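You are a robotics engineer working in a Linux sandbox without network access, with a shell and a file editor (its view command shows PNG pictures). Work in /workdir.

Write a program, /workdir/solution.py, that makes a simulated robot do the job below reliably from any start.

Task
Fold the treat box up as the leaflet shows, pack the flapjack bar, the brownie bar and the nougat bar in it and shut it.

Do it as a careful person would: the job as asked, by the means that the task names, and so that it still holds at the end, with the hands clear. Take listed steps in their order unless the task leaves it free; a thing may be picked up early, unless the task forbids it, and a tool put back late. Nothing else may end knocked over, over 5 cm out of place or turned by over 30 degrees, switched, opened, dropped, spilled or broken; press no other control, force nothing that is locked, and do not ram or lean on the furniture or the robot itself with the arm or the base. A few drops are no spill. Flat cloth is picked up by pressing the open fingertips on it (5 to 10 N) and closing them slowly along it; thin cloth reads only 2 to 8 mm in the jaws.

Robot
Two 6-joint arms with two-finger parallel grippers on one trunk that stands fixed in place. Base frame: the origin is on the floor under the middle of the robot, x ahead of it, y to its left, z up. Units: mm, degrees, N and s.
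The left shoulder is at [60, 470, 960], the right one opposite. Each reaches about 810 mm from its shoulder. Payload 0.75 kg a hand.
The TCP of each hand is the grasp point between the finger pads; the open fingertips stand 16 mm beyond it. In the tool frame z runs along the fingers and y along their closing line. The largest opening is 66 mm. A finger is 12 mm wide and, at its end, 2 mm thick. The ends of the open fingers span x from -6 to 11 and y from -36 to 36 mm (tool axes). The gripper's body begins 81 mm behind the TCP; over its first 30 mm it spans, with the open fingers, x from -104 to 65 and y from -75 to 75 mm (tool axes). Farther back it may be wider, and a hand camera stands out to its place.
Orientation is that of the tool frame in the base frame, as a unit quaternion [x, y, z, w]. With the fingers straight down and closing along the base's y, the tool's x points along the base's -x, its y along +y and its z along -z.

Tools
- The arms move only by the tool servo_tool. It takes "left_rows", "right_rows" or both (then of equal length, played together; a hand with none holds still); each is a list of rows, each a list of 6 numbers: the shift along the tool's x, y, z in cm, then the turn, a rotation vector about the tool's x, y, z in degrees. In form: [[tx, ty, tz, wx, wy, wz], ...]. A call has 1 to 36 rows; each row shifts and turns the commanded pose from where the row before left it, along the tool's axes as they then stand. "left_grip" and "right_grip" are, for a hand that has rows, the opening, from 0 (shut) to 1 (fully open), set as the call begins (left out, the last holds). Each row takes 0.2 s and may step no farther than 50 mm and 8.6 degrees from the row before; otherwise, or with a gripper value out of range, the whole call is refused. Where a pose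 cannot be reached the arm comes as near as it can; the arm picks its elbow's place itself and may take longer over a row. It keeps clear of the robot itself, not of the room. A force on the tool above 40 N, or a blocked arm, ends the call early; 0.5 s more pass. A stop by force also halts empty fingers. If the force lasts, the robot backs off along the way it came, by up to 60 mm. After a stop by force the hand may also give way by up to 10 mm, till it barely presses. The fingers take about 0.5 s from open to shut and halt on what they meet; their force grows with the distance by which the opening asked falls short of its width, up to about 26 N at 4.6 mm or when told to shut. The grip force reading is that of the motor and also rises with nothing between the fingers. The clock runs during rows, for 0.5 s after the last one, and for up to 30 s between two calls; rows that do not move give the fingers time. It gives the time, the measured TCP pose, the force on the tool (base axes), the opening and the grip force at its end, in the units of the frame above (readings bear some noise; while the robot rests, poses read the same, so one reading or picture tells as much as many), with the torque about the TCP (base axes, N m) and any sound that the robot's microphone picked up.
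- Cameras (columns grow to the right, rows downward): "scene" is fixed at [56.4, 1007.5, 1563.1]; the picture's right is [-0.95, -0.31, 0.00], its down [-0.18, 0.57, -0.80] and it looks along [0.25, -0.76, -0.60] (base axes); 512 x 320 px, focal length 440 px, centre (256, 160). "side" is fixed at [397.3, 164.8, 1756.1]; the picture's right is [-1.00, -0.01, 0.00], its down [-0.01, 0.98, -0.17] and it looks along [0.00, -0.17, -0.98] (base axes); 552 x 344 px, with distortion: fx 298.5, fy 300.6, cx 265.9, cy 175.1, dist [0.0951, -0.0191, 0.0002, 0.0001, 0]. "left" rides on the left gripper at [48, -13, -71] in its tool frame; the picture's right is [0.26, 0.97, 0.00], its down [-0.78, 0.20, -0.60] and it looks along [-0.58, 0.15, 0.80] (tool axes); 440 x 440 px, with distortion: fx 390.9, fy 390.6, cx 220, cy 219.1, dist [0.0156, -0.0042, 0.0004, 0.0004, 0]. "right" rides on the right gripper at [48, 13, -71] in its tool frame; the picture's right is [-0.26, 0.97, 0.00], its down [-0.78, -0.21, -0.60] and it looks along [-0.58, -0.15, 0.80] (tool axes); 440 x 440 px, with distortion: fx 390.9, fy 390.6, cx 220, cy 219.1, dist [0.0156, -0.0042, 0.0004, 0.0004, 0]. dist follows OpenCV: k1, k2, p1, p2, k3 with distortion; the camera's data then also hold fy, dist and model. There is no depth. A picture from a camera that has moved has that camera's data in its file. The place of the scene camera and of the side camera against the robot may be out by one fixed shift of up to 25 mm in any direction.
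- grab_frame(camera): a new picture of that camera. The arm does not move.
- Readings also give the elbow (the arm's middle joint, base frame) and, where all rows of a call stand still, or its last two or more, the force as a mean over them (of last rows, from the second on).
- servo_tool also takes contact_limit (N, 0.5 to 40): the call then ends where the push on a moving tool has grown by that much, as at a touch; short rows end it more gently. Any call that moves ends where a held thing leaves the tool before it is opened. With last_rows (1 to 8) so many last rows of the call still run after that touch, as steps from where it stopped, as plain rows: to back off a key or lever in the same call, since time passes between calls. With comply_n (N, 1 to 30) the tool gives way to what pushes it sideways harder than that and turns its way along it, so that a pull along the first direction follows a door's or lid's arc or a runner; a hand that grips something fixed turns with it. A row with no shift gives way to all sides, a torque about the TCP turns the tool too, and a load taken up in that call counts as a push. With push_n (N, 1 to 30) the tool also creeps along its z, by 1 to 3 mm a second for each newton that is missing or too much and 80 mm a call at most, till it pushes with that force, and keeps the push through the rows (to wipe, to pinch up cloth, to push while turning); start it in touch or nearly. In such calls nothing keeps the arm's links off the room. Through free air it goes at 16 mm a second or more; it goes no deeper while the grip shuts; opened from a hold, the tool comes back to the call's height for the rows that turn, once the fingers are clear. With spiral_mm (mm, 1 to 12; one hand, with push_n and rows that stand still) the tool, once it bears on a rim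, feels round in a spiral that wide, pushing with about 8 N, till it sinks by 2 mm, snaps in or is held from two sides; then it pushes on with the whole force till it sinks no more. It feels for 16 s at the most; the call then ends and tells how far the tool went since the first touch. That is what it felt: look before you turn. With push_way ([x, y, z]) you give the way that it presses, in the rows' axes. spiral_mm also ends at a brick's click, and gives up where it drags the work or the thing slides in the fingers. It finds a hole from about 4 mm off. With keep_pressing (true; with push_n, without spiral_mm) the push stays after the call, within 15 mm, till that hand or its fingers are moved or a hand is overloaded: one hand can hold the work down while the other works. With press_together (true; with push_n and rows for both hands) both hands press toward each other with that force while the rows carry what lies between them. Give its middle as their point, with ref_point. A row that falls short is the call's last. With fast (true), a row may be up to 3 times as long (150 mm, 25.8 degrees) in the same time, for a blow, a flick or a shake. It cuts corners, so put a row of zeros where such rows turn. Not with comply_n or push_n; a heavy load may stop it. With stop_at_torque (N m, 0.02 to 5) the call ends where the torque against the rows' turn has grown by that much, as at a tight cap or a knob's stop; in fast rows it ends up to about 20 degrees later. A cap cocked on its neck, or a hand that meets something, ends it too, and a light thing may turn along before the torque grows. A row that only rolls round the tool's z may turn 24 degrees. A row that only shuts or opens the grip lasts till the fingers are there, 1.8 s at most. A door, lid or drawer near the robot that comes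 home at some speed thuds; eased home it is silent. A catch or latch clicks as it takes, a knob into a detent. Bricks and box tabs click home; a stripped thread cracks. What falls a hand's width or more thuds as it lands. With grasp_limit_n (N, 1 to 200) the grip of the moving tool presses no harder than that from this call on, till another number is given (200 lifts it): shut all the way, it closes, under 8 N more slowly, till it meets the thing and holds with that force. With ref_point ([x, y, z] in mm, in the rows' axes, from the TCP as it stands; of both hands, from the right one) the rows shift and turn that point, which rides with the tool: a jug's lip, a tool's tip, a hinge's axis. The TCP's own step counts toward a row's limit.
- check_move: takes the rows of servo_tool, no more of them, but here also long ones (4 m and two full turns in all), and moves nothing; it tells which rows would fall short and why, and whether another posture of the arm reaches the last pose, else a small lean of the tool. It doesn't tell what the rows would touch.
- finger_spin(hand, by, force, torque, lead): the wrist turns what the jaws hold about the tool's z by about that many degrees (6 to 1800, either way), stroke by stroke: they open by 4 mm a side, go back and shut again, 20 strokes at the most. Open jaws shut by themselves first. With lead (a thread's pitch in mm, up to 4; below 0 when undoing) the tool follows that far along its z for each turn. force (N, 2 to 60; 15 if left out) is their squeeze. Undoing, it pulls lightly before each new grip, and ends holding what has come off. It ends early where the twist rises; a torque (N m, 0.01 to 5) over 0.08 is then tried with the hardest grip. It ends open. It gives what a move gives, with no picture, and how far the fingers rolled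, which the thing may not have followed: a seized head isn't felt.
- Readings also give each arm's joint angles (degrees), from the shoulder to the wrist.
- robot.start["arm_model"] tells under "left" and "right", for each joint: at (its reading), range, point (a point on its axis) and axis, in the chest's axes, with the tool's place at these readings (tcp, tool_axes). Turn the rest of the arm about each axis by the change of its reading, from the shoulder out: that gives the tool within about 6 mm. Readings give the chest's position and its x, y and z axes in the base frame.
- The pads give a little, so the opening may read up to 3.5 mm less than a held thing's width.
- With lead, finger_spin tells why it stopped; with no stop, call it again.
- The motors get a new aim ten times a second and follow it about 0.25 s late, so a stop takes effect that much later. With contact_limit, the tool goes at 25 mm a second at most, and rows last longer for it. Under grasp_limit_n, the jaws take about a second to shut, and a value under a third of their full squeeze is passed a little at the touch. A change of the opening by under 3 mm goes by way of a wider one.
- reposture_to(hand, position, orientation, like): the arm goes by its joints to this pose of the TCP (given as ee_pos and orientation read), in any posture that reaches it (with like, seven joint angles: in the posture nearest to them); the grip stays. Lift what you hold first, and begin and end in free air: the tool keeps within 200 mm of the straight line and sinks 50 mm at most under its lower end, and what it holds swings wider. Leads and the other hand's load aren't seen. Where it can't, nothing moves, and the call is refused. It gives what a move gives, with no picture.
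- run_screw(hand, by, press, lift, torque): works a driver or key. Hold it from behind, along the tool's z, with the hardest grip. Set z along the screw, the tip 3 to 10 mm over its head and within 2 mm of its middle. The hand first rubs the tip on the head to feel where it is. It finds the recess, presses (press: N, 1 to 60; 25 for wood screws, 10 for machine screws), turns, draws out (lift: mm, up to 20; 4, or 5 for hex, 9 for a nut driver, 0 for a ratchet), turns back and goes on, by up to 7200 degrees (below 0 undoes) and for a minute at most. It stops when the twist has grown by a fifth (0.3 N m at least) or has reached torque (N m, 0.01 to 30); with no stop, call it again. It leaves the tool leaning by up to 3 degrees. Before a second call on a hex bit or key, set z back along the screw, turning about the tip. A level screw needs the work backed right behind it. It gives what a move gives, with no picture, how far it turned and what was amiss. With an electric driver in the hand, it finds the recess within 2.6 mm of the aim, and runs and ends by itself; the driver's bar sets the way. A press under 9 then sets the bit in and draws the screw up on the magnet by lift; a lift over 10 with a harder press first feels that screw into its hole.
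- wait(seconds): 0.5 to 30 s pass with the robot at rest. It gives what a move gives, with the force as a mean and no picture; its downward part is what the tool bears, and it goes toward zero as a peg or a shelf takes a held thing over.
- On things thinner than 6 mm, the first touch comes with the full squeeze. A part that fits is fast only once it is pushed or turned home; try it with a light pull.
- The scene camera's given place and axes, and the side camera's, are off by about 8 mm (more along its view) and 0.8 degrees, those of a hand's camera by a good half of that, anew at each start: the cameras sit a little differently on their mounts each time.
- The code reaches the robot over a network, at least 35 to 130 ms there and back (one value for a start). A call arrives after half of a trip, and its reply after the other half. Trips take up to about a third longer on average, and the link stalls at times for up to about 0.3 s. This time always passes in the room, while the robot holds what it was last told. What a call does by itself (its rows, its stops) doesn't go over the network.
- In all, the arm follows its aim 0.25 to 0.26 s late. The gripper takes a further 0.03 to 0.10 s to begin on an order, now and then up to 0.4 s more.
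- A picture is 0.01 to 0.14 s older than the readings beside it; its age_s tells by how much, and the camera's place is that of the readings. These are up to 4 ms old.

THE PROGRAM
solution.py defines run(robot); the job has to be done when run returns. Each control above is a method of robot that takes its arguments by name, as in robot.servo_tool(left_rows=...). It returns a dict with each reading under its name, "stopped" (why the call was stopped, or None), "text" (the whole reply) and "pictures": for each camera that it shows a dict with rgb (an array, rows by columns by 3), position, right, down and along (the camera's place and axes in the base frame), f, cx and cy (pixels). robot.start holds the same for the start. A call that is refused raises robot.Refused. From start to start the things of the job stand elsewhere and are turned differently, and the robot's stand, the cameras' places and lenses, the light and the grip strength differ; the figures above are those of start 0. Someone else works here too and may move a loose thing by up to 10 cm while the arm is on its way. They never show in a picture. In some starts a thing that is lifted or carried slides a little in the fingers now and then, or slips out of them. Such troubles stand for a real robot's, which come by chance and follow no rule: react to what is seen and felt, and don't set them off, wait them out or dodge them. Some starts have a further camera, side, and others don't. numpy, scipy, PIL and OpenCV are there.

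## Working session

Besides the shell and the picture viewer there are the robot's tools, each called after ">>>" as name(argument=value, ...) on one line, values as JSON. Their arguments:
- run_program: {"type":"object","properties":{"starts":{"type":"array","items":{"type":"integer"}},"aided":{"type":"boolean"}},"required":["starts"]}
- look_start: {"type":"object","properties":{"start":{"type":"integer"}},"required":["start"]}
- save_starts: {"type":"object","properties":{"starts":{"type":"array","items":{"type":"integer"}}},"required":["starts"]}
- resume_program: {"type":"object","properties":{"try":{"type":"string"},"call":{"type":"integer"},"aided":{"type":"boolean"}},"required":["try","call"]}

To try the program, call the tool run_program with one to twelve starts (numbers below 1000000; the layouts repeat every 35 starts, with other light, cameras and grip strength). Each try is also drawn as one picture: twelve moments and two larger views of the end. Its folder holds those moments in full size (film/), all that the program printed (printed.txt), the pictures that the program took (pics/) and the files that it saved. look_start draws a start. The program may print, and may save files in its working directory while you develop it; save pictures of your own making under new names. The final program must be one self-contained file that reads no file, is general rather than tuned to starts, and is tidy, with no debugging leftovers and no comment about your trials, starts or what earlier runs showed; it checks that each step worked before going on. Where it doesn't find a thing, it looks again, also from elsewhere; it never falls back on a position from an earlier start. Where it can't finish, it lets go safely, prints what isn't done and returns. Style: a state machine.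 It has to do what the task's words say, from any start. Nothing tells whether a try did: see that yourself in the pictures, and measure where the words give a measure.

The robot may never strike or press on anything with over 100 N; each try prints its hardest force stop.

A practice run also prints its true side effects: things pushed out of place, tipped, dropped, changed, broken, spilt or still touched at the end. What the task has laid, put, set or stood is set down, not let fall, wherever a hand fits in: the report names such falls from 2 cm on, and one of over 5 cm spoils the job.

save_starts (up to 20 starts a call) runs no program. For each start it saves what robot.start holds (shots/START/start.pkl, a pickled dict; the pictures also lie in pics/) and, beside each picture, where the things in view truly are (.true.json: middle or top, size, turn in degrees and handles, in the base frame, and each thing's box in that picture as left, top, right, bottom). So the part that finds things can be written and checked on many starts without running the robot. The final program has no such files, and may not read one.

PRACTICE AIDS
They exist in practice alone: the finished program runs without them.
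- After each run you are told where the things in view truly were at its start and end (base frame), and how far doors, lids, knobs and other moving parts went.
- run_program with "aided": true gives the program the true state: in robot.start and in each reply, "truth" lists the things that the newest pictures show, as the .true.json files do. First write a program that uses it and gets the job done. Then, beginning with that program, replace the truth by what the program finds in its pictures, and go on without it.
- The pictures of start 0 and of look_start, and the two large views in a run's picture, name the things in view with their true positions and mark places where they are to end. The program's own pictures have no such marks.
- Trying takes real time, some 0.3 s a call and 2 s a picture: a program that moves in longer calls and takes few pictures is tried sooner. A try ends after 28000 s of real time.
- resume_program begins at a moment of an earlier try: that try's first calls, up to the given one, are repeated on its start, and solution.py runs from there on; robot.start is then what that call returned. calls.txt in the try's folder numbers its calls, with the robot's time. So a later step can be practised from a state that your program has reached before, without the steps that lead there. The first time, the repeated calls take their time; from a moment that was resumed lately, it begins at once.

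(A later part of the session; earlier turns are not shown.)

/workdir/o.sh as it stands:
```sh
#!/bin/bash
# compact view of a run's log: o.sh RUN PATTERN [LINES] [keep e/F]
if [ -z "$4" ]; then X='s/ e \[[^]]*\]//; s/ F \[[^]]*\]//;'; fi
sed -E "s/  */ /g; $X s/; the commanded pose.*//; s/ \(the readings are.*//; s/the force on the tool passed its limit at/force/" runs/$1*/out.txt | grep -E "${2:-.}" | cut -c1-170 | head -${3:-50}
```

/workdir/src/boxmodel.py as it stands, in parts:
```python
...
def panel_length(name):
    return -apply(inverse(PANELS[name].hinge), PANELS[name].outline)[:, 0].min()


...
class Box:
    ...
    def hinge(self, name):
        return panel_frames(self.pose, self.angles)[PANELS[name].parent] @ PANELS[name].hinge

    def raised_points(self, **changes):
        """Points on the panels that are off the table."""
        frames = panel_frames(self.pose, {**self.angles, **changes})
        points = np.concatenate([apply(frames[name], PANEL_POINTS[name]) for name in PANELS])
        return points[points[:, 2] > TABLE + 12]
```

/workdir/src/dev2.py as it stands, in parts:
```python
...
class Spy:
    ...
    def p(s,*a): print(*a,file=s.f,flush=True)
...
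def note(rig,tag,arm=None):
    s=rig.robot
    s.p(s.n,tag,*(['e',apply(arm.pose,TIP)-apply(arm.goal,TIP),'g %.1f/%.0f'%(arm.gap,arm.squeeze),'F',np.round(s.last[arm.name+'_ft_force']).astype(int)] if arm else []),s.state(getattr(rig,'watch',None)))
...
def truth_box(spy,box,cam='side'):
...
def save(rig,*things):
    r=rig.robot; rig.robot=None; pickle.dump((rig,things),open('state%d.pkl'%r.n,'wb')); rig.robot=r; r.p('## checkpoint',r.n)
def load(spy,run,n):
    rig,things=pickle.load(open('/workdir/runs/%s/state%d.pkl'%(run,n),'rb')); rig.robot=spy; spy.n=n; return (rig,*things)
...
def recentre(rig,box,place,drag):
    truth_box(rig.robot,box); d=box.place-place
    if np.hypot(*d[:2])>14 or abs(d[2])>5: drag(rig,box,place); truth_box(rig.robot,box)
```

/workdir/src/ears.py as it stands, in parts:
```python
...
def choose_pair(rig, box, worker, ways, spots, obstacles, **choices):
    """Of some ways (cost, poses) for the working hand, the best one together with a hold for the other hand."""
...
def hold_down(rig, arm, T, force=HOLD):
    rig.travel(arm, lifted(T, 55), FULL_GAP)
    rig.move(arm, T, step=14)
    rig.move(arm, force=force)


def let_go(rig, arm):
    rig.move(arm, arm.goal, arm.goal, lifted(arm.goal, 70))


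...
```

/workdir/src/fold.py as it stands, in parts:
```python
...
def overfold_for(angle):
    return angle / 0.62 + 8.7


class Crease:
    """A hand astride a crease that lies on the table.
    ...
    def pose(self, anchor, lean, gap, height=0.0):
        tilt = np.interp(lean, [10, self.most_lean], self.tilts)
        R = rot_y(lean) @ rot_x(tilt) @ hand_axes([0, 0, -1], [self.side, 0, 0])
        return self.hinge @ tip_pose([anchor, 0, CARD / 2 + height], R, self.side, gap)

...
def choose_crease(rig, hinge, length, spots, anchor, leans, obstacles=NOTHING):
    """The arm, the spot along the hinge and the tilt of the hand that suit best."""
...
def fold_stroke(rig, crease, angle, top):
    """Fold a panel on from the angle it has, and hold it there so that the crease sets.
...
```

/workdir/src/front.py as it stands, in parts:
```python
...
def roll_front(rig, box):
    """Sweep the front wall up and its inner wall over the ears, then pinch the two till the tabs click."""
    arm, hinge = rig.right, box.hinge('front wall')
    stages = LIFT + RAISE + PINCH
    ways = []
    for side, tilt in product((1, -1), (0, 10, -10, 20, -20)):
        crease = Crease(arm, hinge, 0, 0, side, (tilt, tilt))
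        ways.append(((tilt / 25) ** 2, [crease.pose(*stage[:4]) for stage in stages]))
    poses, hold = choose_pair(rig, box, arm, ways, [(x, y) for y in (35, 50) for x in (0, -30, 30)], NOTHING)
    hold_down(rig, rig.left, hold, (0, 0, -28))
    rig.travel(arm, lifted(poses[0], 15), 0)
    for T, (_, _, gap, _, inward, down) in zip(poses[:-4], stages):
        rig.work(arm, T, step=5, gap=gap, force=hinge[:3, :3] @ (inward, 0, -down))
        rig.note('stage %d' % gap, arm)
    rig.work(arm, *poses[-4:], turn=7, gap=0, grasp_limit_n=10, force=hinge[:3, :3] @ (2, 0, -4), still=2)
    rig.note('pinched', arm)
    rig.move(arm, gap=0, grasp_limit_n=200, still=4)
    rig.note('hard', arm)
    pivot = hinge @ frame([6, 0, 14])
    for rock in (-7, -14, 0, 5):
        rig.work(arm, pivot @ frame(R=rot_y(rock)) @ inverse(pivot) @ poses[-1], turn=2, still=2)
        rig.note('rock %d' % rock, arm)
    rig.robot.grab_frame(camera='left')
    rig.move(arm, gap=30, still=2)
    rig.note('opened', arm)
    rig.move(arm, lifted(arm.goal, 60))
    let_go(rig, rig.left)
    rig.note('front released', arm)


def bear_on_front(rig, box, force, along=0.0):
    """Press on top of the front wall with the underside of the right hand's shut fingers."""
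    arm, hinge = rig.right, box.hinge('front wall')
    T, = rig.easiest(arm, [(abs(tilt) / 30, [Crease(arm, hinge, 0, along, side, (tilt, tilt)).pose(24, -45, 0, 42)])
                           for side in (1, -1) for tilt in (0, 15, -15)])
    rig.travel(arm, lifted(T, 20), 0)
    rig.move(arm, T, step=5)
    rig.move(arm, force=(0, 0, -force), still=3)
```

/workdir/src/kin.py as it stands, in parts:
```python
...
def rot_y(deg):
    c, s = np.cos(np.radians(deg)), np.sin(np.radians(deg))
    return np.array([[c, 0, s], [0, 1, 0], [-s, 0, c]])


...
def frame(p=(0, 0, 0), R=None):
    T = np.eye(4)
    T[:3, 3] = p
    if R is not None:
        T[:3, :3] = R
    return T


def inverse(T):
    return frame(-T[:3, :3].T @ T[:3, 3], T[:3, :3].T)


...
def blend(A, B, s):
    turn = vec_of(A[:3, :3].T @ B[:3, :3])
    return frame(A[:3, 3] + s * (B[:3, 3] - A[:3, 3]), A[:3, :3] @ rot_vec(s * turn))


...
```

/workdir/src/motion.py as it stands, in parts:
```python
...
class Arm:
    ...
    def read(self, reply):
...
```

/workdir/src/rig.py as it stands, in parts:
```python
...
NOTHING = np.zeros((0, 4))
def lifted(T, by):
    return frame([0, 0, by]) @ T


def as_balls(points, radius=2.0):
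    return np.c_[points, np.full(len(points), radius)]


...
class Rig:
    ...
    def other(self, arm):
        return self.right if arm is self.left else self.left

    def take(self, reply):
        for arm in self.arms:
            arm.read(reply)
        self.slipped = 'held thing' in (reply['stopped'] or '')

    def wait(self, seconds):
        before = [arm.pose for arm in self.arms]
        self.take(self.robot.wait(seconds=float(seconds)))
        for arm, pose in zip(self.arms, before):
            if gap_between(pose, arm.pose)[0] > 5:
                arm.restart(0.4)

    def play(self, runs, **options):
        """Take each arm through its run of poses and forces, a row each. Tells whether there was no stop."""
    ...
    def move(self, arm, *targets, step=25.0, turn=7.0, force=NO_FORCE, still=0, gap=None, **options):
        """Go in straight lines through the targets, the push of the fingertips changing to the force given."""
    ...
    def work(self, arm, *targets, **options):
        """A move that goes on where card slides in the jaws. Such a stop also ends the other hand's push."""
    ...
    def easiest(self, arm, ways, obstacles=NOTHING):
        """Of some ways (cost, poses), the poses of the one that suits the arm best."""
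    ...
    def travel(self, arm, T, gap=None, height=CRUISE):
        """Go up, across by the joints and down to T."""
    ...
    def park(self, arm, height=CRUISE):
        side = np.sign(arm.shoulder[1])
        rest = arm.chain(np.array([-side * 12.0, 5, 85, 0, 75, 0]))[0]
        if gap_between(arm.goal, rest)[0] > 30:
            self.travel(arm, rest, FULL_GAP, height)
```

```bash
cd /workdir; ./o.sh 048 "^2[4-7][0-9] " 40 1; echo; ./o.sh 040 "." 60 1 | tail -14; echo; ./o.sh 043 "." 10 1
```

```text
244 stage 0 e [-5.6 -4.3 -0.5] g 0.0/24 F [-11 -12 18] [410, 56] 0 L=87 R=88 LF=86 RF=88 F=0 T=0 I=-0
245 stage 0 e [-4.9 0.4 -0.9] g 0.0/23 F [ -8 -18 10] [410, 56] 0 L=87 R=88 LF=86 RF=88 F=0 T=0 I=0
246 stage 0 e [-4.4 -0.9 -5.6] g 0.0/23 F [ -2 -13 -5] [410, 56] 0 L=87 R=88 LF=86 RF=88 F=4 T=2 I=2
247 stage 0 e [-2.7 0.7 -0.6] g 0.0/23 F [ 6 -6 0] [411, 57] 0 L=87 R=88 LF=86 RF=88 F=5 T=13 I=12
248 stage 0 e [-2.5 -1. -0.2] g 0.0/23 F [ 4 -4 -2] [411, 57] 0 L=87 R=88 LF=86 RF=88 F=11 T=16 I=14
249 stage 0 e [-2.3 0. 0.1] g 0.0/23 F [-2 -5 -3] [411, 57] 0 L=87 R=88 LF=86 RF=88 F=12 T=34 I=14
250 stage 0 e [-1.3 -5.4 -3.6] g 0.0/24 F [ -9 -11 2] [411, 57] 0 L=87 R=88 LF=86 RF=88 F=10 T=48 I=14
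251 stage 0 e [ 6.6 -5.2 3.3] g 0.0/24 F [ 1 -2 7] [411, 57] 0 L=87 R=88 LF=86 RF=88 F=-0 T=58 I=10
252 stage 0 e [ 6.6 -0.5 4.5] g 0.0/24 F [-3 -8 5] [411, 57] 0 L=87 R=88 LF=86 RF=88 F=7 T=69 I=10
253 stage 0 e [ 3.5 -0.9 2.4] g 0.0/24 F [7 1 1] [411, 57] 0 L=87 R=88 LF=86 RF=88 F=16 T=72 I=9
254 stage 0 e [ 3.3 -1.6 2.1] g 0.0/23 F [ 0 -4 -4] [411, 57] 0 L=87 R=88 LF=86 RF=88 F=24 T=76 I=9
255 stage 54 e [2.4 2.6 4.9] g 54.2/0 F [2 0 6] [411, 57] 0 L=87 R=88 LF=86 RF=88 F=36 T=82 I=9
256 stage 54 e [ 2. -1. 1.6] g 53.8/0 F [-6 -9 4] [411, 57] 0 L=87 R=88 LF=86 RF=88 F=47 T=84 I=9
257 stage 54 e [2.6 0.4 1.5] g 53.8/0 F [-6 -9 3] [411, 57] 0 L=87 R=88 LF=86 RF=88 F=63 T=82 I=8
258 stage 54 e [ 1.8 -0.2 1. ] g 54.7/2 F [-5 -9 6] [411, 57] 0 L=86 R=88 LF=91 RF=89 F=86 T=71 I=6
259 stage 54 e [ 1.5 -0.1 0.2] g 54.4/1 F [-4 -6 6] [411, 57] 0 L=88 R=88 LF=93 RF=90 F=88 T=85 I=9
260 pinched e [-4.4 6.5 2.5] g 24.8/7 F [-2 -1 5] [411, 57] 0 L=90 R=90 LF=90 RF=90 F=89 T=97 I=55
261 hard e [-4.4 4.4 2. ] g 19.6/29 F [-7 -7 5] [412, 57] 0 L=90 R=90 LF=90 RF=90 F=89 T=94 I=66
262 rock -7 e [-4.4 1.3 3.6] g 13.1/30 F [3 6 1] [412, 57] 0 L=90 R=90 LF=90 RF=90 F=89 T=74 I=96
263 rock -14 e [-4. 1.1 4.1] g 12.2/30 F [5 7 1] [412, 57] 0 L=90 R=90 LF=90 RF=90 F=90 T=68 I=107
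264 rock 0 e [-4.1 0.1 2. ] g 9.7/23 F [-14 -16 6] [412, 57] 0 L=89 R=90 LF=90 RF=90 F=90 T=69 I=108
265 rock 5 e [-3.2 -1. 1.5] g 9.0/30 F [-14 -18 6] [412, 58] 0 L=88 R=90 LF=90 RF=90 F=90 T=70 I=110
267 opened e [-1.1 1.5 0.1] g 29.9/0 F [-10 -12 3] [412, 58] 0 L=88 R=89 LF=90 RF=90 F=90 T=70 I=108
269 front released e [-1.3 1.4 3.5] g 29.9/0 F [-1 -2 -4] [411, 59] 0 L=88 R=89 LF=90 RF=90 F=90 T=70 I=108
275 clicked [412, 59] 0 L=88 R=89 LF=90 RF=90 F=90 T=70 I=108

530 stage 54 e [ 2.1 0.2 -1.2] g 54.2/2 F [ -6 -11 6] [424, 57] 1 L=86 R=91 LF=96 RF=90 F=90 T=70 I=5
531 stage 54 e [ 1.7 -0.3 -4. ] g 54.2/2 F [-6 -8 7] [424, 57] 1 L=90 R=91 LF=97 RF=90 F=90 T=88 I=9
532 pinched e [-1.3 7.2 0.1] g 26.8/4 F [1 0 6] [424, 57] 1 L=91 R=91 LF=92 RF=90 F=90 T=98 I=52
533 hard e [-0.7 4.3 -0.1] g 21.2/29 F [-11 -14 3] [424, 57] 1 L=90 R=91 LF=90 RF=90 F=90 T=97 I=61
534 rock -6 e [-0.6 1.9 1.4] g 16.4/24 F [ 8 9 -1] [424, 57] 1 L=89 R=91 LF=90 RF=90 F=89 T=82 I=84
535 rock -12 e [-0.5 0.3 2.1] g 13.1/30 F [6 6 3] [424, 57] 1 L=89 R=91 LF=90 RF=90 F=89 T=72 I=100
536 rock -18 e [-0.3 1. 2.5] g 14.8/30 F [7 8 2] [424, 57] 1 L=89 R=91 LF=90 RF=90 F=89 T=69 I=103
537 rock -24 e [-0.1 2.1 2.4] g 18.5/30 F [7 9 1] [424, 57] 1 L=89 R=91 LF=90 RF=90 F=89 T=67 I=99
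538 rock -12 e [-0.5 0.5 1.8] g 13.9/30 F [-10 -12 9] [424, 57] 1 L=89 R=91 LF=90 RF=90 F=89 T=74 I=97
539 rock 0 e [-0.1 0.3 0.7] g 12.4/30 F [-13 -17 4] [424, 57] 1 L=88 R=91 LF=91 RF=90 F=90 T=70 I=103
540 rock 6 e [ 0.4 -1.9 -0.1] g 9.2/30 F [-15 -20 6] [424, 57] 1 L=89 R=91 LF=90 RF=90 F=90 T=78 I=103
542 opened e [ 2.3 1.2 -0.7] g 30.1/0 F [-11 -14 2] [425, 57] 1 L=89 R=91 LF=90 RF=90 F=90 T=78 I=101
544 front released e [ 0.5 -0.2 -2.6] g 30.1/0 F [ 1 0 -4] [424, 58] 1 L=89 R=91 LF=90 RF=90 F=90 T=78 I=101
## checkpoint 548

549 over e [-0.1 3.1 -1.3] g 0.0/24 F [2 1 2] [424, 58] 1 L=89 R=91 F=90 T=78 I=101
550 on e [-0.4 3.1 -0.8] g 0.0/24 F [-3 -1 3] [424, 58] 1 L=89 R=91 F=90 T=78 I=101
 !! 551 ['heard: click, click']
551 press 8 e [ 0. 3. -2.5] g 0.0/24 F [-2 0 8] [424, 58] 1 L=89 R=91 F=90 T=80 I=98
552 press 16 e [-0. 2.7 -2.7] g 0.0/23 F [-3 -1 12] [424, 58] 1 L=89 R=91 F=90 T=81 I=98
553 press 24 e [ 0.1 2.9 -3.4] g 0.0/23 F [ 1 2 18] [424, 58] 1 L=89 R=91 F=89 T=85 I=94
['stopped', 'text', 'clock', 'left_ee_pos', 'left_orientation', 'left_ft_force', 'left_mean force', 'left_wrist_torque', 'left_finger_gap', 'left_grip_force', 'left_joint
les: [41.2, 45.7, 0.0, 84.0, 62.7, 36.4, -11.4]
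right_elbow: [253.1, -301.0, 1126.9]
right joints allow a turn about the tool's z of: [180.0, -160.0]
```

```bash
cd /workdir && python - <<'E'
s=open('src/front.py').read()
s=s.replace("""    rig.robot.grab_frame(camera='left')
""","""    for down in (12, 24):
        rig.work(arm, arm.goal, force=(0, 0, -down), still=2)
        rig.note('down %d' % down, arm)
    rig.work(arm, arm.goal)
""").replace("(-7, -14, 0, 5)","(-7, -14, 0, 3)")
open('src/front.py','w').write(s)
E
cat > solution.py <<'E'
import sys; sys.path.insert(0,'/workdir/src')
from lid import *
from dev2 import *
def run(robot):
    spy=Spy(robot); rig,box=load(spy,'048_start27',239)
    rig.watch=['front wall','wall top','inner wall']
    roll_front(rig,box)
    rig.park(rig.left); truth_box(spy,box)
    bear_on_front(rig,box,22); rig.note('bear',rig.right); let_go(rig,rig.right); rig.note('clicked')
    for a in rig.arms: rig.park(a)
    truth_box(spy,box); save(rig,box)
E
```

```text
(no output)
```

>>> resume_program(try="048_start27", call=239, aided=true)

```text
start 27: the program ran to its end; ended at 566 s after 42 calls; force stops 0; side effects: none; picture: runs/049_start27/film.png
truly, at the start (base frame, mm): treat box middle [447.0, 51.0, 741.0], turned 0.0 degrees; flapjack bar middle [320.0, -190.0, 750.0], turned -71.0 degrees; treat box inside top [447.0, 52.0, 743.0], turned 0.0 degrees; brownie bar middle [450.0, -221.0, 750.0], turned -124.0 degrees; nougat bar middle [565.0, -273.0, 749.0], turned -108.0 degrees; treat box left side middle [326.0, 51.0, 741.0], turned to 0.0 degrees (shut 90.0, open 0.0); treat box left front ear middle [325.0, -61.0, 741.0], turned to -0.0 degrees (shut 90.0, open 0.0); treat box front wall middle [446.0, -60.0, 741.0], turned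 to -0.0 degrees (shut 90.0, open 0.0); treat box wall top middle [446.0, -88.0, 741.0], turned to -0.0 degrees (shut 90.0, open 0.0); treat box left back ear middle [327.0, 161.0, 741.0], turned to 0.0 degrees (shut 90.0, open 0.0); treat box inner wall middle [446.0, -114.0, 741.0], turned to 0.0 degrees (shut 90.0, open 0.0); treat box back wall middle [447.0, 161.0, 741.0], turned to -0.0 degrees (shut 90.0, open 0.0); treat box right side middle [567.0, 50.0, 741.0], turned to 0.0 degrees (shut 90.0, open 0.0); treat box right front ear middle [566.0, -63.0, 741.0], turned to -0.0 degrees (shut 90.0, open 0.0); treat box left lid wing middle [337.0, 271.0, 741.0], turned to 0.0 degrees (shut 90.0, open 0.0); treat box right back ear middle [568.0, 160.0, 741.0], turned to 0.0 degrees (shut 90.0, open 0.0)
truly, at the end (base frame, mm): treat box middle [406.0, 60.0, 742.0], turned 0.0 degrees; flapjack bar middle [321.0, -193.0, 750.0], turned -71.0 degrees; treat box inside top [406.0, 62.0, 743.0], turned 0.0 degrees; brownie bar middle [450.0, -221.0, 750.0], turned -124.0 degrees; nougat bar middle [565.0, -273.0, 749.0], turned -108.0 degrees; thumb screw middle [465.0, 465.0, 763.0], turned 90.0 degrees; thumb screw middle [525.0, 465.0, 763.0], turned 90.0 degrees; treat box lid flap middle [407.0, 378.0, 742.0], turned to 0.2 degrees (shut 90.0, open 0.0); treat box right lid wing middle [517.0, 280.0, 742.0], turned to 0.2 degrees (shut 90.0, open 0.0); treat box lid middle [407.0, 277.0, 741.0], turned to 0.0 degrees (shut 90.0, open 0.0); parts pad middle [465.0, 540.0, 750.0], turned -90.0 degrees; camera cover middle [493.0, 570.0, 755.0], turned -90.0 degrees; face plate middle [390.0, 570.0, 761.0], turned -90.0 degrees; treat box right back ear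 middle [477.0, 144.0, 766.0], turned to 89.0 degrees (shut 90.0, open 0.0); treat box left lid wing middle [296.0, 280.0, 742.0], turned to 0.2 degrees (shut 90.0, open 0.0); treat box back wall middle [407.0, 171.0, 742.0], turned to -0.0 degrees (shut 90.0, open 0.0)
truly, parts that move: treat box left side turns from 90 (shut) to 0 (open) degrees: 0 at the start, 0 to 146.8 on the way, 86.9 at the end; treat box left front ear turns from 90 (shut) to 0 (open) degrees: -0 at the start, -27.9 to 147.4 on the way, 86.2 at the end; treat box front wall turns from 90 (shut) to 0 (open) degrees: -0 at the start, -0.1 to 90.5 on the way, 52.1 at the end; treat box wall top turns from 90 (shut) to 0 (open) degrees: -0 at the start, -0 to 97.9 on the way, 52.7 at the end; treat box left back ear turns from 90 (shut) to 0 (open) degrees: 0 at the start, -27.9 to 148.3 on the way, 86.3 at the end; treat box inner wall turns from 90 (shut) to 0 (open) degrees: 0 at the start, -0.1 to 97.6 on the way, 56.1 at the end; treat box back wall turns from 90 (shut) to 0 (open) degrees: -0 at the start, -0.2 to 0.3 on the way, -0 at the end; treat box right side turns from 90 (shut) to 0 (open) degrees: 0 at the start, 0 to 149.5 on the way, 88.1 at the end
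```

```bash
cd /workdir && ./o.sh 049 "." 60 1 | tail -18
```

```text
256 stage 54 e [ 3. -1.2 2.3] g 53.8/0 F [-7 -9 4] [410, 58] 0 F=54 T=75 I=9
257 stage 54 e [2.8 0.2 1.9] g 54.0/0 F [-6 -8 4] [410, 58] 0 F=76 T=66 I=7
258 stage 54 e [-0.5 2.2 0.5] g 54.2/0 F [-6 -9 4] [410, 58] 0 F=90 T=66 I=6
259 stage 54 e [-0.4 0.8 -0. ] g 51.8/3 F [-5 -8 6] [410, 58] 0 F=90 T=84 I=10
 !! 260 ['stopped in row 10 (right hand): the held thing left the tool
262 pinched e [-1.2 7.6 4.2] g 20.7/8 F [ 7 9 10] [411, 60] 0 F=90 T=98 I=59
263 hard e [-1.3 6.6 4.2] g 19.3/28 F [5 8 8] [411, 60] 0 F=89 T=97 I=62
264 rock -7 e [-1.7 5.7 5.4] g 17.8/23 F [ 9 12 0] [411, 60] 0 F=89 T=93 I=68
265 rock -14 e [-1.3 4. 6.7] g 14.4/29 F [4 6 3] [411, 60] 0 F=89 T=78 I=90
266 rock 0 e [-1. 4.3 5.9] g 14.0/30 F [-10 -14 9] [411, 60] 0 F=89 T=77 I=92
267 rock 3 e [-1.4 4.6 5.1] g 14.0/30 F [ -9 -12 7] [411, 60] 0 F=90 T=74 I=95
268 down 12 e [-1.1 4.6 5.2] g 14.0/30 F [ 0 -1 16] [411, 60] 0 F=90 T=73 I=96
269 down 24 e [-1. 4.7 5.2] g 13.9/30 F [-3 -6 28] [411, 60] 0 F=90 T=73 I=97
271 opened e [-1.6 4.1 1.7] g 29.7/0 F [-7 -8 4] [411, 60] 0 F=88 T=75 I=84
273 front released e [-2.8 3.1 -3.4] g 29.5/0 F [ 0 1 -4] [408, 62] 0 F=52 T=56 I=56
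278 bear e [0.2 3.4 2.3] g 0.0/23 F [-6 -6 22] [408, 62] 0 F=56 T=49 I=73
279 clicked [406, 60] 0 F=52 T=53 I=56
## checkpoint 281
```

```bash
cd /workdir && cat mosaic.py | head -120; ls tmp | head -60; ls runs/004_start27/pics | head -60
```

```text
import sys; sys.path.insert(0,'src')
from dev0 import *
from scipy.ndimage import map_coordinates, gaussian_filter1d
def proj(p,C,P):
    X=apply(inverse(C),P); z=np.maximum(X[...,2],1e-3); x=X[...,0]/z; y=X[...,1]/z
    k=p.get('dist',np.zeros(5)); r2=np.minimum(x*x+y*y,2)
    d=1+k[0]*r2+k[1]*r2*r2+k[4]*r2**3
    return np.stack([p['f']*(x*d+2*k[2]*x*y+k[3]*(r2+2*x*x))+p['cx']-.5,p.get('fy',p['f'])*(y*d+k[2]*(r2+2*y*y)+2*k[3]*x*y)+p['cy']-.5],-1)
half=[(0,-187.5),(35.3,-187.5),(37,-190.5),(69,-190.5),(70.7,-187.5),(90.7,-187.5),(93.3,-143),(132.7,-143.2),(142.7,-123.2),(142.7,-84),(144.7,-84),(144.7,84),(142.7,84),(142.7,118.3),(132.7,138.3),(99.7,138.3),(92,141),(98.5,142.5),(110,149.5),(122,166),(132,186),(132,275),(92,291),(88,298),(77,337.5),(0,337.5)]
creases=[((96.5,-80),(96.5,80)),((-96.5,-80),(-96.5,80)),((-90,86.6),(90,86.6)),((-25,-86.6),(25,-86.6)),((-88,134.7),(88,134.7)),((-88,297.7),(88,297.7)),((91.9,140),(91.9,290)),((-91.9,140),(-91.9,290))]+[((s*102,t*83.2),(s*140,t*83.2)) for s in(1,-1) for t in (1,-1)]
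def samples(segs,step=5):
    P=[];N=[]
    for a,b in segs:
        a=np.array(a,float);b=np.array(b,float);n=max(1,int(np.linalg.norm(b-a)/step));t=unit(b-a)
        for i in range(n): P.append([*(a+(b-a)*(i+.5)/n),1.5]);N.append([t[1],-t[0],0])
    return np.array(P),np.array(N)
def fit(p,C,half,wout=1):
    poly=half+[(-x,y) for x,y in half[::-1][1:-1]]
    slots=[[(x0,-82.3),(x0,-77.7),(x0+37,-77.7),(x0+37,-82.3)] for x0 in(-71.4,34.4)]; Po,No=samples([z for q in [poly]+slots for z in zip(q,q[1:]+q[:1])]); Pc,Nc=samples(creases,4)
    im=cv2.GaussianBlur(p['rgb'].astype(np.float32),(0,0),1.0)
    ch=(im[...,0]-im[...,2])/(im[...,0]+im[...,2]+20); L=np.log(cv2.GaussianBlur(im.mean(2),(0,0),1.5)+5)
    dark=cv2.dilate((im.max(2)<55).astype(np.uint8),np.ones((7,7)))
    for rad in [50,30,20,10,6,4,4]:
        obs=[]
        for kind,P,N in [(0,Po,No),(1,Pc,Nc)]:
            if kind==1 and rad>10: continue
            P=P.copy()
            if kind==0: P[((C[:3,3]-P)*N).sum(1)>0,2]=-1.5
            T=np.cross(N,[0,0,1]); u=proj(p,C,P); t=proj(p,C,P+T)-u; n=np.stack([t[:,1],-t[:,0]],1); n/=np.linalg.norm(n,axis=1)[:,None]+1e-9
            n*=np.sign(((proj(p,C,P+N)-u)*n).sum(1))[:,None]
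            s=np.arange(-rad-10,rad+10.1,.5); U=u[:,None]+s[None,:,None]*n[:,None]
            pr=map_coordinates(ch if kind==0 else L,[U[...,1],U[...,0]],order=1,cval=np.nan)
            dk=map_coordinates(dark,[U[...,1],U[...,0]],order=0,cval=1)
            R=-gaussian_filter1d(pr,2,axis=1,order=1)/.01 if kind==0 else gaussian_filter1d(pr,4,axis=1,order=2,truncate=5)/.0004
            R=np.nan_to_num(R)*(dk==0); R=R[:,20:-20]; j=R.argmax(1); g=(R.max(1)>1)&(j>0)&(j<R.shape[1]-1)
            jj=np.clip(j,1,R.shape[1]-2); I=np.arange(len(j)); a,b,c=R[I,jj-1],R[I,jj],R[I,jj+1]; sub=.25*(a-c)/np.minimum(a-2*b+c,-1e-9)
            obs.append((P[g],n[g],(u+(s[20:-20][j]+sub)[:,None]*n)[g],np.full(g.sum(),wout if kind==0 else 1.)))
        P,n,u,w=[np.concatenate(x) for x in zip(*obs)]
        if len(P)<20: return None,0,9
        for it in range(5):
            f=lambda x:((proj(p,C@frame(x[:3],rot_vec(x[3:])),P)-u)*n).sum(1)
            r=f(np.zeros(6)); J=np.array([(f(e*.01)-r)/.01 for e in np.eye(6)]).T
            W=w/(1+(r/(rad/4))**2)
            x=-np.linalg.solve(J.T@(J*W[:,None])+np.eye(6)*rad*.05,J.T@(W*r)); C=C@frame(x[:3],rot_vec(x[3:]))
    return C,len(P),np.median(np.abs(r))
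if __name__=='__main__':
    S=3; X,Y=np.meshgrid(np.arange(-160*S,160*S)/S,np.arange(-200*S,350*S)/S,indexing='ij'); G=np.stack([X,Y,X*0+1.5],-1)
    acc=0;ws=0
    out=[]
    for s in [4,27,33]:
        log=pickle.load(open(f'runs/004_start{s}/log.pkl','rb'))
        for e in log:
            if e['kind']!='pic':
                last=e['path']; continue
            t={x['name']:x for x in e['truth']}['treat box']; B=frame(t['centre'],rot_z(t['yaw'])); p=e['p']
            C0=inverse(B)@frame(p['position'],np.array([p['right'],p['down'],p['along']]).T)
            C,n,res=fit(p,C0,half,.5)
            if C is None: continue
            h=e['cam']; E0=B@C0@inverse(CAM[h]); E=B@C@inverse(CAM[h])
            out.append((s,h,n,res,E0,E,read_joints(e['r'],h),e['r'][h+'_ft_force'],last))
            if 0: print(h,n,round(res,2),np.round(E[:3,3]-E0[:3,3]),np.round(vec_of(E[:3,:3]@E0[:3,:3].T),1))
            if res>.6 or n<130: continue
            u=proj(p,C,G).astype(np.float32); im=cv2.remap(p['rgb'],u[...,0],u[...,1],cv2.INTER_LINEAR).astype(float)
            m=cv2.erode(cv2.morphologyEx((p['rgb'].max(2)>60).astype(np.uint8),cv2.MORPH_CLOSE,np.ones((9,9))),np.ones((7,7)))
            v=C[:3,3]-G; w=cv2.remap(m,u[...,0],u[...,1],0)*(v[...,2]/np.linalg.norm(v,axis=-1))**20
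            acc=acc+im*w[...,None]; ws=ws+w
    M=np.clip(acc/(ws[...,None]+1e-20),0,255).astype(np.uint8)[...,::-1].copy()
    cv2.imwrite('tmp/mosaic.png',M)
    for y in range(-200,350,20): cv2.line(M,((y+200)*S,470),((y+200)*S,490),(255,0,0)); cv2.putText(M,str(y),((y+200)*S-12,465),0,.4,(255,0,0))
    poly=half+[(-x,y) for x,y in half[::-1][1:-1]]
    cv2.polylines(M,[np.array([((y+200)*S,(x+160)*S) for x,y in poly],np.int32)],True,(0,0,255))
    cv2.imwrite('tmp/a.png',M)

    pickle.dump(out,open('tmp/fits.pkl','wb')); print(np.round([o[3] for o in out[:48]],2))
a.png
b.png
fits.pkl
mosaic.png
000_left.json
000_left.png
000_right.json
000_right.png
000_scene.json
000_scene.png
000_side.json
000_side.png
004_left.json
004_left.png
006_left.json
006_left.png
009_left.json
009_left.png
011_left.json
011_left.png
014_left.json
014_left.png
016_left.json
016_left.png
019_left.json
019_left.png
021_left.json
021_left.png
024_left.json
024_left.png
026_left.json
026_left.png
029_left.json
029_left.png
031_left.json
031_left.png
034_left.json
034_left.png
036_left.json
036_left.png
038_left.json
038_left.png
041_left.json
041_left.png
043_left.json
043_left.png
046_left.json
046_left.png
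048_left.json
048_left.png
050_left.json
050_left.png
053_left.json
053_left.png
055_left.json
055_left.png
058_left.json
058_left.png
061_left.json
061_left.png
065_right.json
065_right.png
067_right.json
067_right.png
```

```bash
cd /workdir && python -c "
import cv2,numpy as np
M=cv2.imread('tmp/mosaic.png'); S=3
a=M[(160+20)*S:(160+110)*S,0:(200-50)*S]
a=cv2.resize(a,None,fx=2.5,fy=2.5,interpolation=cv2.INTER_CUBIC)
a=np.clip((a.astype(float)-40)*1.5,0,255).astype(np.uint8)
for y in range(-200,-50,10): cv2.line(a,(int((y+200)*7.5),0),(int((y+200)*7.5),20),(255,0,0)); cv2.putText(a,str(y),(int((y+200)*7.5)-15,35),0,.4,(255,0,0))
cv2.imwrite('tmp/a.png',a)"
```

```text
(no output)
```

View /workdir/tmp/a.png

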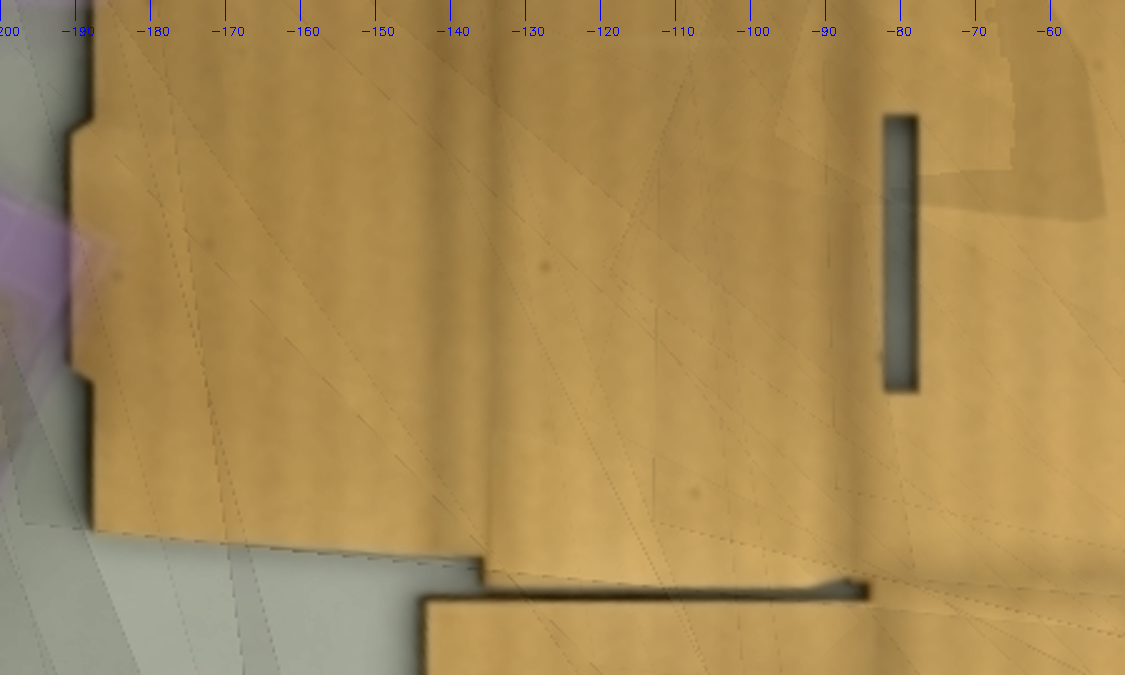

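```bash
cd /workdir && python - <<'E'
s=open('src/front.py').read()
i=s.index("    rig.move(arm, gap=0, grasp_limit_n=200, still=4)"); j=s.index("    rig.move(arm, gap=30, still=2)")
s=s[:i]+"    seat_tabs(rig, hinge, poses[-1])\n"+s[j:]
s=s.replace("def bear_on_front",'''def seat_tabs(rig, hinge, upright):
    """Rocking the pinch lifts the tabs over the floor; a light pinch that slides down sets them in their slots."""
    arm, pivot = rig.right, hinge @ frame([6, 0, 14])
    back, level, ahead = [pivot @ frame(R=rot_y(rock)) @ inverse(pivot) @ upright for rock in (-14, -2, 3)]
    for _ in range(5):
        rig.work(arm, arm.goal, gap=0, grasp_limit_n=200, still=3)
        rig.work(arm, ahead, turn=3)
        rig.note('ahead', arm)
        rig.work(arm, back, turn=2, still=2)
        rig.note('back', arm)
        rig.work(arm, level, turn=3, still=1)
        rig.note('level', arm)
        if arm.gap < 11:
            rig.work(arm, arm.goal, gap=0, grasp_limit_n=9, still=3)
            rig.note('light', arm)
            rig.work(arm, lifted(level, -5), step=2, force=(0, 0, -16), still=2)
            rig.note('down', arm)
        if rig.sounds.count('click') >= 2:
            return


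def bear_on_front''')
open('src/front.py','w').write(s)
s=open('src/rig.py').read()
s=s.replace("""(reply['stopped'] or '')
""","""(reply['stopped'] or '')
        self.sounds += ''.join(line for line in reply['text'].splitlines() if line.startswith('heard'))
""")
open('src/rig.py','w').write(s)
E
cat > solution.py <<'E'
import sys; sys.path.insert(0,'/workdir/src')
from lid import *
from dev2 import *
def run(robot):
    spy=Spy(robot); rig,box=load(spy,'048_start27',239)
    rig.watch=['front wall','wall top','inner wall']
    roll_front(rig,box)
    rig.park(rig.left); truth_box(spy,box)
    bear_on_front(rig,box,22); rig.note('bear',rig.right); let_go(rig,rig.right); rig.note('clicked')
    for a in rig.arms: rig.park(a)
    truth_box(spy,box); save(rig,box)
    if rig.sounds.count('click')<2: return
    P=np.array([410,62,0.])
    def panels(todo):
      for name,spots,want in todo:
        rig.watch=[name]
        for k in range(5):
            recentre(rig,box,P,drag_box); a=box.angles[name]
            if a>=want-5: break
            c=choose_crease(rig,box.hinge(name),panel_length(name),spots,15 if a<40 else 30,(0,25,50),as_balls(box.raised_points()))
            rig.park(rig.other(c.arm))
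            spy.p('==',name,c.arm.name,c.along,c.side,c.tilts)
            fold_stroke(rig,c,a,overfold_for(want)+5)
      rig.park(c.arm); save(rig,box); rig.watch=None
    panels([('right lid wing',(0,30),93),('left lid wing',(0,),93),('lid flap',(0,50,-50),55)])
E
```

```text
(no output)
```

>>> resume_program(try="048_start27", call=239, aided=true)

```text
start 27: the program ran to its end; ended at 920 s after 260 calls; force stops 1, the hardest at 44 N; side effects: none; picture: runs/050_start27/film.png
truly, at the start (base frame, mm): treat box middle [447.0, 51.0, 741.0], turned 0.0 degrees; flapjack bar middle [320.0, -190.0, 750.0], turned -71.0 degrees; treat box inside top [447.0, 52.0, 743.0], turned 0.0 degrees; brownie bar middle [450.0, -221.0, 750.0], turned -124.0 degrees; nougat bar middle [565.0, -273.0, 749.0], turned -108.0 degrees; treat box left side middle [326.0, 51.0, 741.0], turned to 0.0 degrees (shut 90.0, open 0.0); treat box left front ear middle [325.0, -61.0, 741.0], turned to -0.0 degrees (shut 90.0, open 0.0); treat box front wall middle [446.0, -60.0, 741.0], turned to -0.0 degrees (shut 90.0, open 0.0); treat box wall top middle [446.0, -88.0, 741.0], turned to -0.0 degrees (shut 90.0, open 0.0); treat box left back ear middle [327.0, 161.0, 741.0], turned to 0.0 degrees (shut 90.0, open 0.0); treat box inner wall middle [446.0, -114.0, 741.0], turned to 0.0 degrees (shut 90.0, open 0.0); treat box back wall middle [447.0, 161.0, 741.0], turned to -0.0 degrees (shut 90.0, open 0.0); treat box right side middle [567.0, 50.0, 741.0], turned to 0.0 degrees (shut 90.0, open 0.0); treat box right front ear middle [566.0, -63.0, 741.0], turned to -0.0 degrees (shut 90.0, open 0.0); treat box left lid wing middle [337.0, 271.0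, 741.0], turned to 0.0 degrees (shut 90.0, open 0.0); treat box right back ear middle [568.0, 160.0, 741.0], turned to 0.0 degrees (shut 90.0, open 0.0)
truly, at the end (base frame, mm): treat box middle [416.0, 54.0, 742.0], turned 0.0 degrees; flapjack bar middle [321.0, -193.0, 750.0], turned -71.0 degrees; treat box inside top [416.0, 56.0, 743.0], turned 0.0 degrees; brownie bar middle [450.0, -221.0, 750.0], turned -124.0 degrees; nougat bar middle [565.0, -273.0, 749.0], turned -108.0 degrees; thumb screw middle [465.0, 465.0, 763.0], turned 90.0 degrees; thumb screw middle [525.0, 465.0, 763.0], turned 90.0 degrees; treat box lid flap middle [414.0, 361.0, 759.0], turned to 63.0 degrees (shut 90.0, open 0.0); treat box right lid wing middle [505.0, 274.0, 760.0], turned to 93.9 degrees (shut 90.0, open 0.0); treat box lid middle [414.0, 270.0, 741.0], turned to 0.1 degrees (shut 90.0, open 0.0); treat box left lid wing middle [324.0, 273.0, 760.0], turned to 94.9 degrees (shut 90.0, open 0.0); parts pad middle [465.0, 540.0, 750.0], turned -90.0 degrees; camera cover middle [493.0, 570.0, 755.0], turned -90.0 degrees; face plate middle [390.0, 570.0, 761.0], turned -90.0 degrees; treat box right back ear middle [485.0, 138.0, 766.0], turned to 88.5 degrees (shut 90.0, open 0.0); treat box back wall middle [415.0, 165.0, 742.0], turned to -0.1 degrees (shut 90.0, open 0.0)
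truly, parts that move: treat box left side turns from 90 (shut) to 0 (open) degrees: 0 at the start, 0 to 90.6 on the way, 89.1 at the end; treat box left front ear turns from 90 (shut) to 0 (open) degrees: -0 at the start, -0 to 94.7 on the way, 89.6 at the end; treat box front wall turns from 90 (shut) to 0 (open) degrees: -0 at the start, -0 to 90.4 on the way, 89.4 at the end; treat box wall top turns from 90 (shut) to 0 (open) degrees: -0 at the start, -0 to 97.8 on the way, 87.5 at the end; treat box left back ear turns from 90 (shut) to 0 (open) degrees: 0 at the start, 0 to 86.4 on the way, 85.8 at the end; treat box inner wall turns from 90 (shut) to 0 (open) degrees: 0 at the start, -0.2 to 109.6 on the way, 91.7 at the end; treat box back wall turns from 90 (shut) to 0 (open) degrees: -0 at the start, -0.4 to 0.5 on the way, -0.1 at the end; treat box right side turns from 90 (shut) to 0 (open) degrees: 0 at the start, 0 to 90.3 on the way, 89.1 at the end
```

```bash
cd /workdir && ./o.sh 050 "pinched|ahead|back |level|light|down|!!|opened|bear|click|check" 60 1;  ./o.sh 050 "released"
```

```text
260 pinched e [-2.7 7.2 3.2] g 25.4/5 F [-4 -5 6] [411, 57] 0 F=90 T=98 I=52
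262 ahead e [-2.7 4.1 2.7] g 20.3/29 F [-10 -12 2] [411, 57] 0 F=89 T=97 I=62
263 back e [-2. 0.6 5.6] g 12.4/26 F [4 5 0] [411, 57] 0 F=90 T=69 I=106
264 level e [-2. -0.3 3.7] g 10.4/19 F [-10 -14 5] [411, 57] 0 F=90 T=70 I=106
265 light e [-1.8 -0.1 3.9] g 10.6/10 F [-7 -8 7] [411, 57] 0 F=90 T=70 I=106
266 down e [-1.1 0.2 -0.9] g 11.3/9 F [ 0 -1 14] [411, 57] 0 F=90 T=70 I=106
268 ahead e [-1.2 -1.5 -6.2] g 8.5/30 F [ -9 -13 -6] [412, 57] 0 F=90 T=74 I=107
269 back e [-1.3 1.1 -4.6] g 13.3/30 F [12 15 -7] [412, 57] 0 F=90 T=68 I=107
270 level e [-2.2 -2.3 -5. ] g 8.3/30 F [-11 -14 0] [411, 56] 0 F=90 T=74 I=106
271 light e [-2.1 -2.4 -5. ] g 8.8/11 F [-12 -14 0] [411, 56] 0 F=90 T=74 I=106
 !! 272 ['heard: click, click']
272 down e [-1.6 -2.5 -8.3] g 9.0/8 F [-6 -7 11] [411, 56] 0 F=90 T=81 I=100
273 opened e [ 1. -3.7 -8.9] g 30.1/0 F [ 0 -2 -1] [411, 56] 0 F=90 T=80 I=99
281 bear e [ 2.2 0.9 -1.5] g 0.0/0 F [-5 -4 20] [411, 57] 0 F=90 T=87 I=92
282 clicked [410, 56] 0 F=89 T=88 I=92
## checkpoint 284
 !! 327 ['stopped in row 1 (left hand): force 44 N
 !! 431 ['stopped in row 1 (left hand): the held thing left the tool
## checkpoint 499
275 front released g 30.1/0 [410, 57] 0 F=90 T=80 I=99
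298 released g 65.5/0 [406, 55] 2 RW=7
312 released g 66.1/0 [399, 54] 4 RW=42
332 released g 53.3/0 [386, 50] 7 RW=68
365 released g 60.8/0 [403, 58] 3 RW=94
382 released g 66.1/0 [411, 57] 2 LW=11
397 released g 65.0/0 [411, 58] 2 LW=48
418 released g 55.4/0 [420, 54] 0 LW=83
440 released g 61.9/0 [427, 53] 0 LW=95
470 released g 66.1/0 [415, 48] 0 flap=26
496 released g 66.1/0 [416, 54] 0 flap=63
```

```bash
cd /workdir && cat > src/lid.py <<'E'
from front import *

# ---------------------------------------------------------------- the back wall and the lid
# Stages of a sweep: the back wall's angle, the lid's angle, mm along the lid to the fingertip, the hand's lean.

SWEEP = [(46, 3, 138, -60), (55, 6, 135, -60), (60, 9, 95, -60), (68, 14, 55, -55), (85, 25, 55, -45),
         (90, 45, 55, -35), (90, 60, 55, -32)]
TUCK_SPOT = 22.0            # mm down the flap to the fingertip that pushes it in


def on_lid(wall, bend, along, flap=0.0, down=0.0):
    """Distance inward from the back crease, and height, of a point on the outer face of the lid or its flap."""
    turns = np.radians(np.cumsum([wall, bend, flap, -90]))
    lengths = np.array([48.1, along, down, CARD / 2])
    return np.array([-lengths @ np.cos(turns), lengths @ np.sin(turns) - CARD / 2])


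def easiest_run(rig, arm, hinge, stages):
    """The poses for a run of stages (mm inward of a crease, height, lean, gap)."""
    creases = [Crease(arm, hinge, 0, 0, side, (tilt, tilt)) for side in (1, -1) for tilt in (0, 12, -12, 25, -25)]
    return rig.easiest(arm, [((crease.tilts[0] / 30) ** 2, [crease.pose(inward, lean, gap, height) for inward, height, lean, gap in stages])
                             for crease in creases])


def sweep_stages(box, gap):
    """From behind the leaning lid, up along its outer face."""
    wall, bend = box.angles['back wall'], box.angles['lid']
    end = on_lid(wall, bend, 163)
    return [(*(end + [inward, -24]), -60, gap) for inward in (-45, 0)] + [
        (*on_lid(*stage[:3]), stage[3], gap) for stage in SWEEP if stage[0] + stage[1] > wall + bend]


def lift_lid(rig, box, top=78.0):
    """Lift the lid by its flap, so that it stays off the table. The right hand goes on holding the box."""
    arm, hinge = rig.left, box.hinge('back wall')
    flap = box.hinge('lid flap') @ frame(R=rot_y(box.angles['lid flap'] - 90))
    turns = [hinge @ frame(R=rot_y(a)) @ inverse(hinge) for a in np.linspace(0, top - box.angles['back wall'], 10)]
    ways = []
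    for side, tilt in product((1, -1), (0, 15, -15, 30, -30)):
        crease = Crease(arm, flap, 0, 0, side, (tilt, tilt))
        ways.append(((tilt / 40) ** 2, [turn @ crease.pose(0, -1.2 * i, 0, 14) for i, turn in enumerate(turns)]))
    poses, hold = choose_pair(rig, box, arm, ways, [(0, -10), (-20, -10), (0, -25)], NOTHING)
    hold_down(rig, rig.right, hold, (0, 0, -20))
    rig.travel(arm, poses[0] @ frame([0, 0, -35]), 36)
    rig.move(arm, poses[0], step=10)
    rig.move(arm, gap=0, still=3)
    rig.note('flap held', arm)
    if rig.work(arm, *poses, step=15):
        rig.wait(SET_TIME)
        rig.note('raised', arm)
        rig.work(arm, *poses[:4:-1], step=15)
    rig.move(arm, gap=FULL_GAP, still=2)
    rig.move(arm, arm.goal @ frame([0, 0, -50]))
    rig.note('back released', arm)


def raise_back(rig, box):
    arm = rig.left
    poses = easiest_run(rig, arm, box.hinge('back wall'), sweep_stages(box, 0)[:-2])
    rig.travel(arm, poses[0], 0, TABLE + 220)
    if rig.move(arm, *poses, step=10):
        rig.wait(SET_TIME)
        rig.note('back up', arm)
    rig.move(arm, *poses[:2:-1], poses[0], step=15)
    rig.note('back left', arm)


def shut_lid(rig, box):
    left, right = rig.arms
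    back, front = box.hinge('back wall'), box.hinge('front wall')
    flap = box.angles['lid flap']
    path = [(58, flap), (61, (2 * flap + 104) / 3), (65, (flap + 208) / 3), (70, 104), (75, 106), (80, 108)]
    astride = [(46 * np.cos(np.radians(32)) - 1.5, 48 + 37.5 * np.tan(np.radians(90 - bend)), -32, 46) for bend, _ in path + [(90, 0)]]
    poses = easiest_run(rig, left, back, sweep_stages(box, FULL_GAP) + astride)
    sweep, astride = poses[:-len(astride)], poses[-len(astride):]
    spots = [on_lid(90, bend, 163, angle, TUCK_SPOT) * [-1, 1] + [171.7, 2] for bend, angle in [(50, flap)] + path]
    stages = [(16, 47), (8, 58), (-22, 75), (-22, spots[0][1])] + spots
    bearing, *tuck = easiest_run(rig, right, front, [(*spot, -58, 0) for spot in stages])
    rig.travel(right, lifted(bearing, 20), 0)
    rig.move(right, bearing, step=5)
    rig.move(right, force=(0, 0, -22))
    rig.travel(left, sweep[0], FULL_GAP, TABLE + 250)
    rig.move(left, *sweep, step=10)
    rig.note('lid up', left)
    rig.work(left, astride[0], gap=46, force=(0, 0, -4), step=3)
    rig.note('astride', left)
    rig.move(right)
    rig.move(right, *tuck[:4], step=10)
    rig.note('right out', right)
    for A, B in zip(astride, tuck[4:]):
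        rig.play({arm: [(blend(arm.goal, T, s), arm.force) for s in (0.25, 0.5, 0.75, 1)] for arm, T in ((left, A), (right, B))})
        rig.note('tuck', right)
        rig.note('    ', left)
    rig.robot.grab_frame(camera='scene')
    rig.move(right, tuck[1], step=6)
    rig.note('right out', left)
    rig.move(left, astride[-1], step=2, force=(0, 0, -15), still=2)
    rig.note('shut', left)
    rig.move(left, force=(0, 0, -25), still=2)
    rig.wait(SET_TIME)
    rig.note('pressed', left)
E
cat > solution.py <<'E'
import sys; sys.path.insert(0,'/workdir/src')
from lid import *
from dev2 import *
def run(robot):
    spy=Spy(robot); rig,box=load(spy,'050_start27',499)
    rig.watch=['back wall','lid','lid flap','left lid wing','right lid wing','left back ear','right back ear']
    lift_lid(rig,box); truth_box(spy,box); rig.note('lifted')
    raise_back(rig,box); let_go(rig,rig.right)
    for a in rig.arms: rig.park(a,TABLE+240)
    truth_box(spy,box);rig.note('ready');save(rig,box)
    rig.watch=['back wall','lid','lid flap']
    shut_lid(rig,box); save(rig,box)
    rig.move(rig.left,gap=52)
    let_go(rig, rig.left)
    rig.note('lid released', rig.left)
    rig.wait(30);rig.note('later')
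    rig.move(rig.right,lifted(rig.right.goal,40))
    for a in rig.arms: rig.park(a,TABLE+200)
    truth_box(spy,box);rig.note('end');save(rig,box)
E
```

```text
(no output)
```

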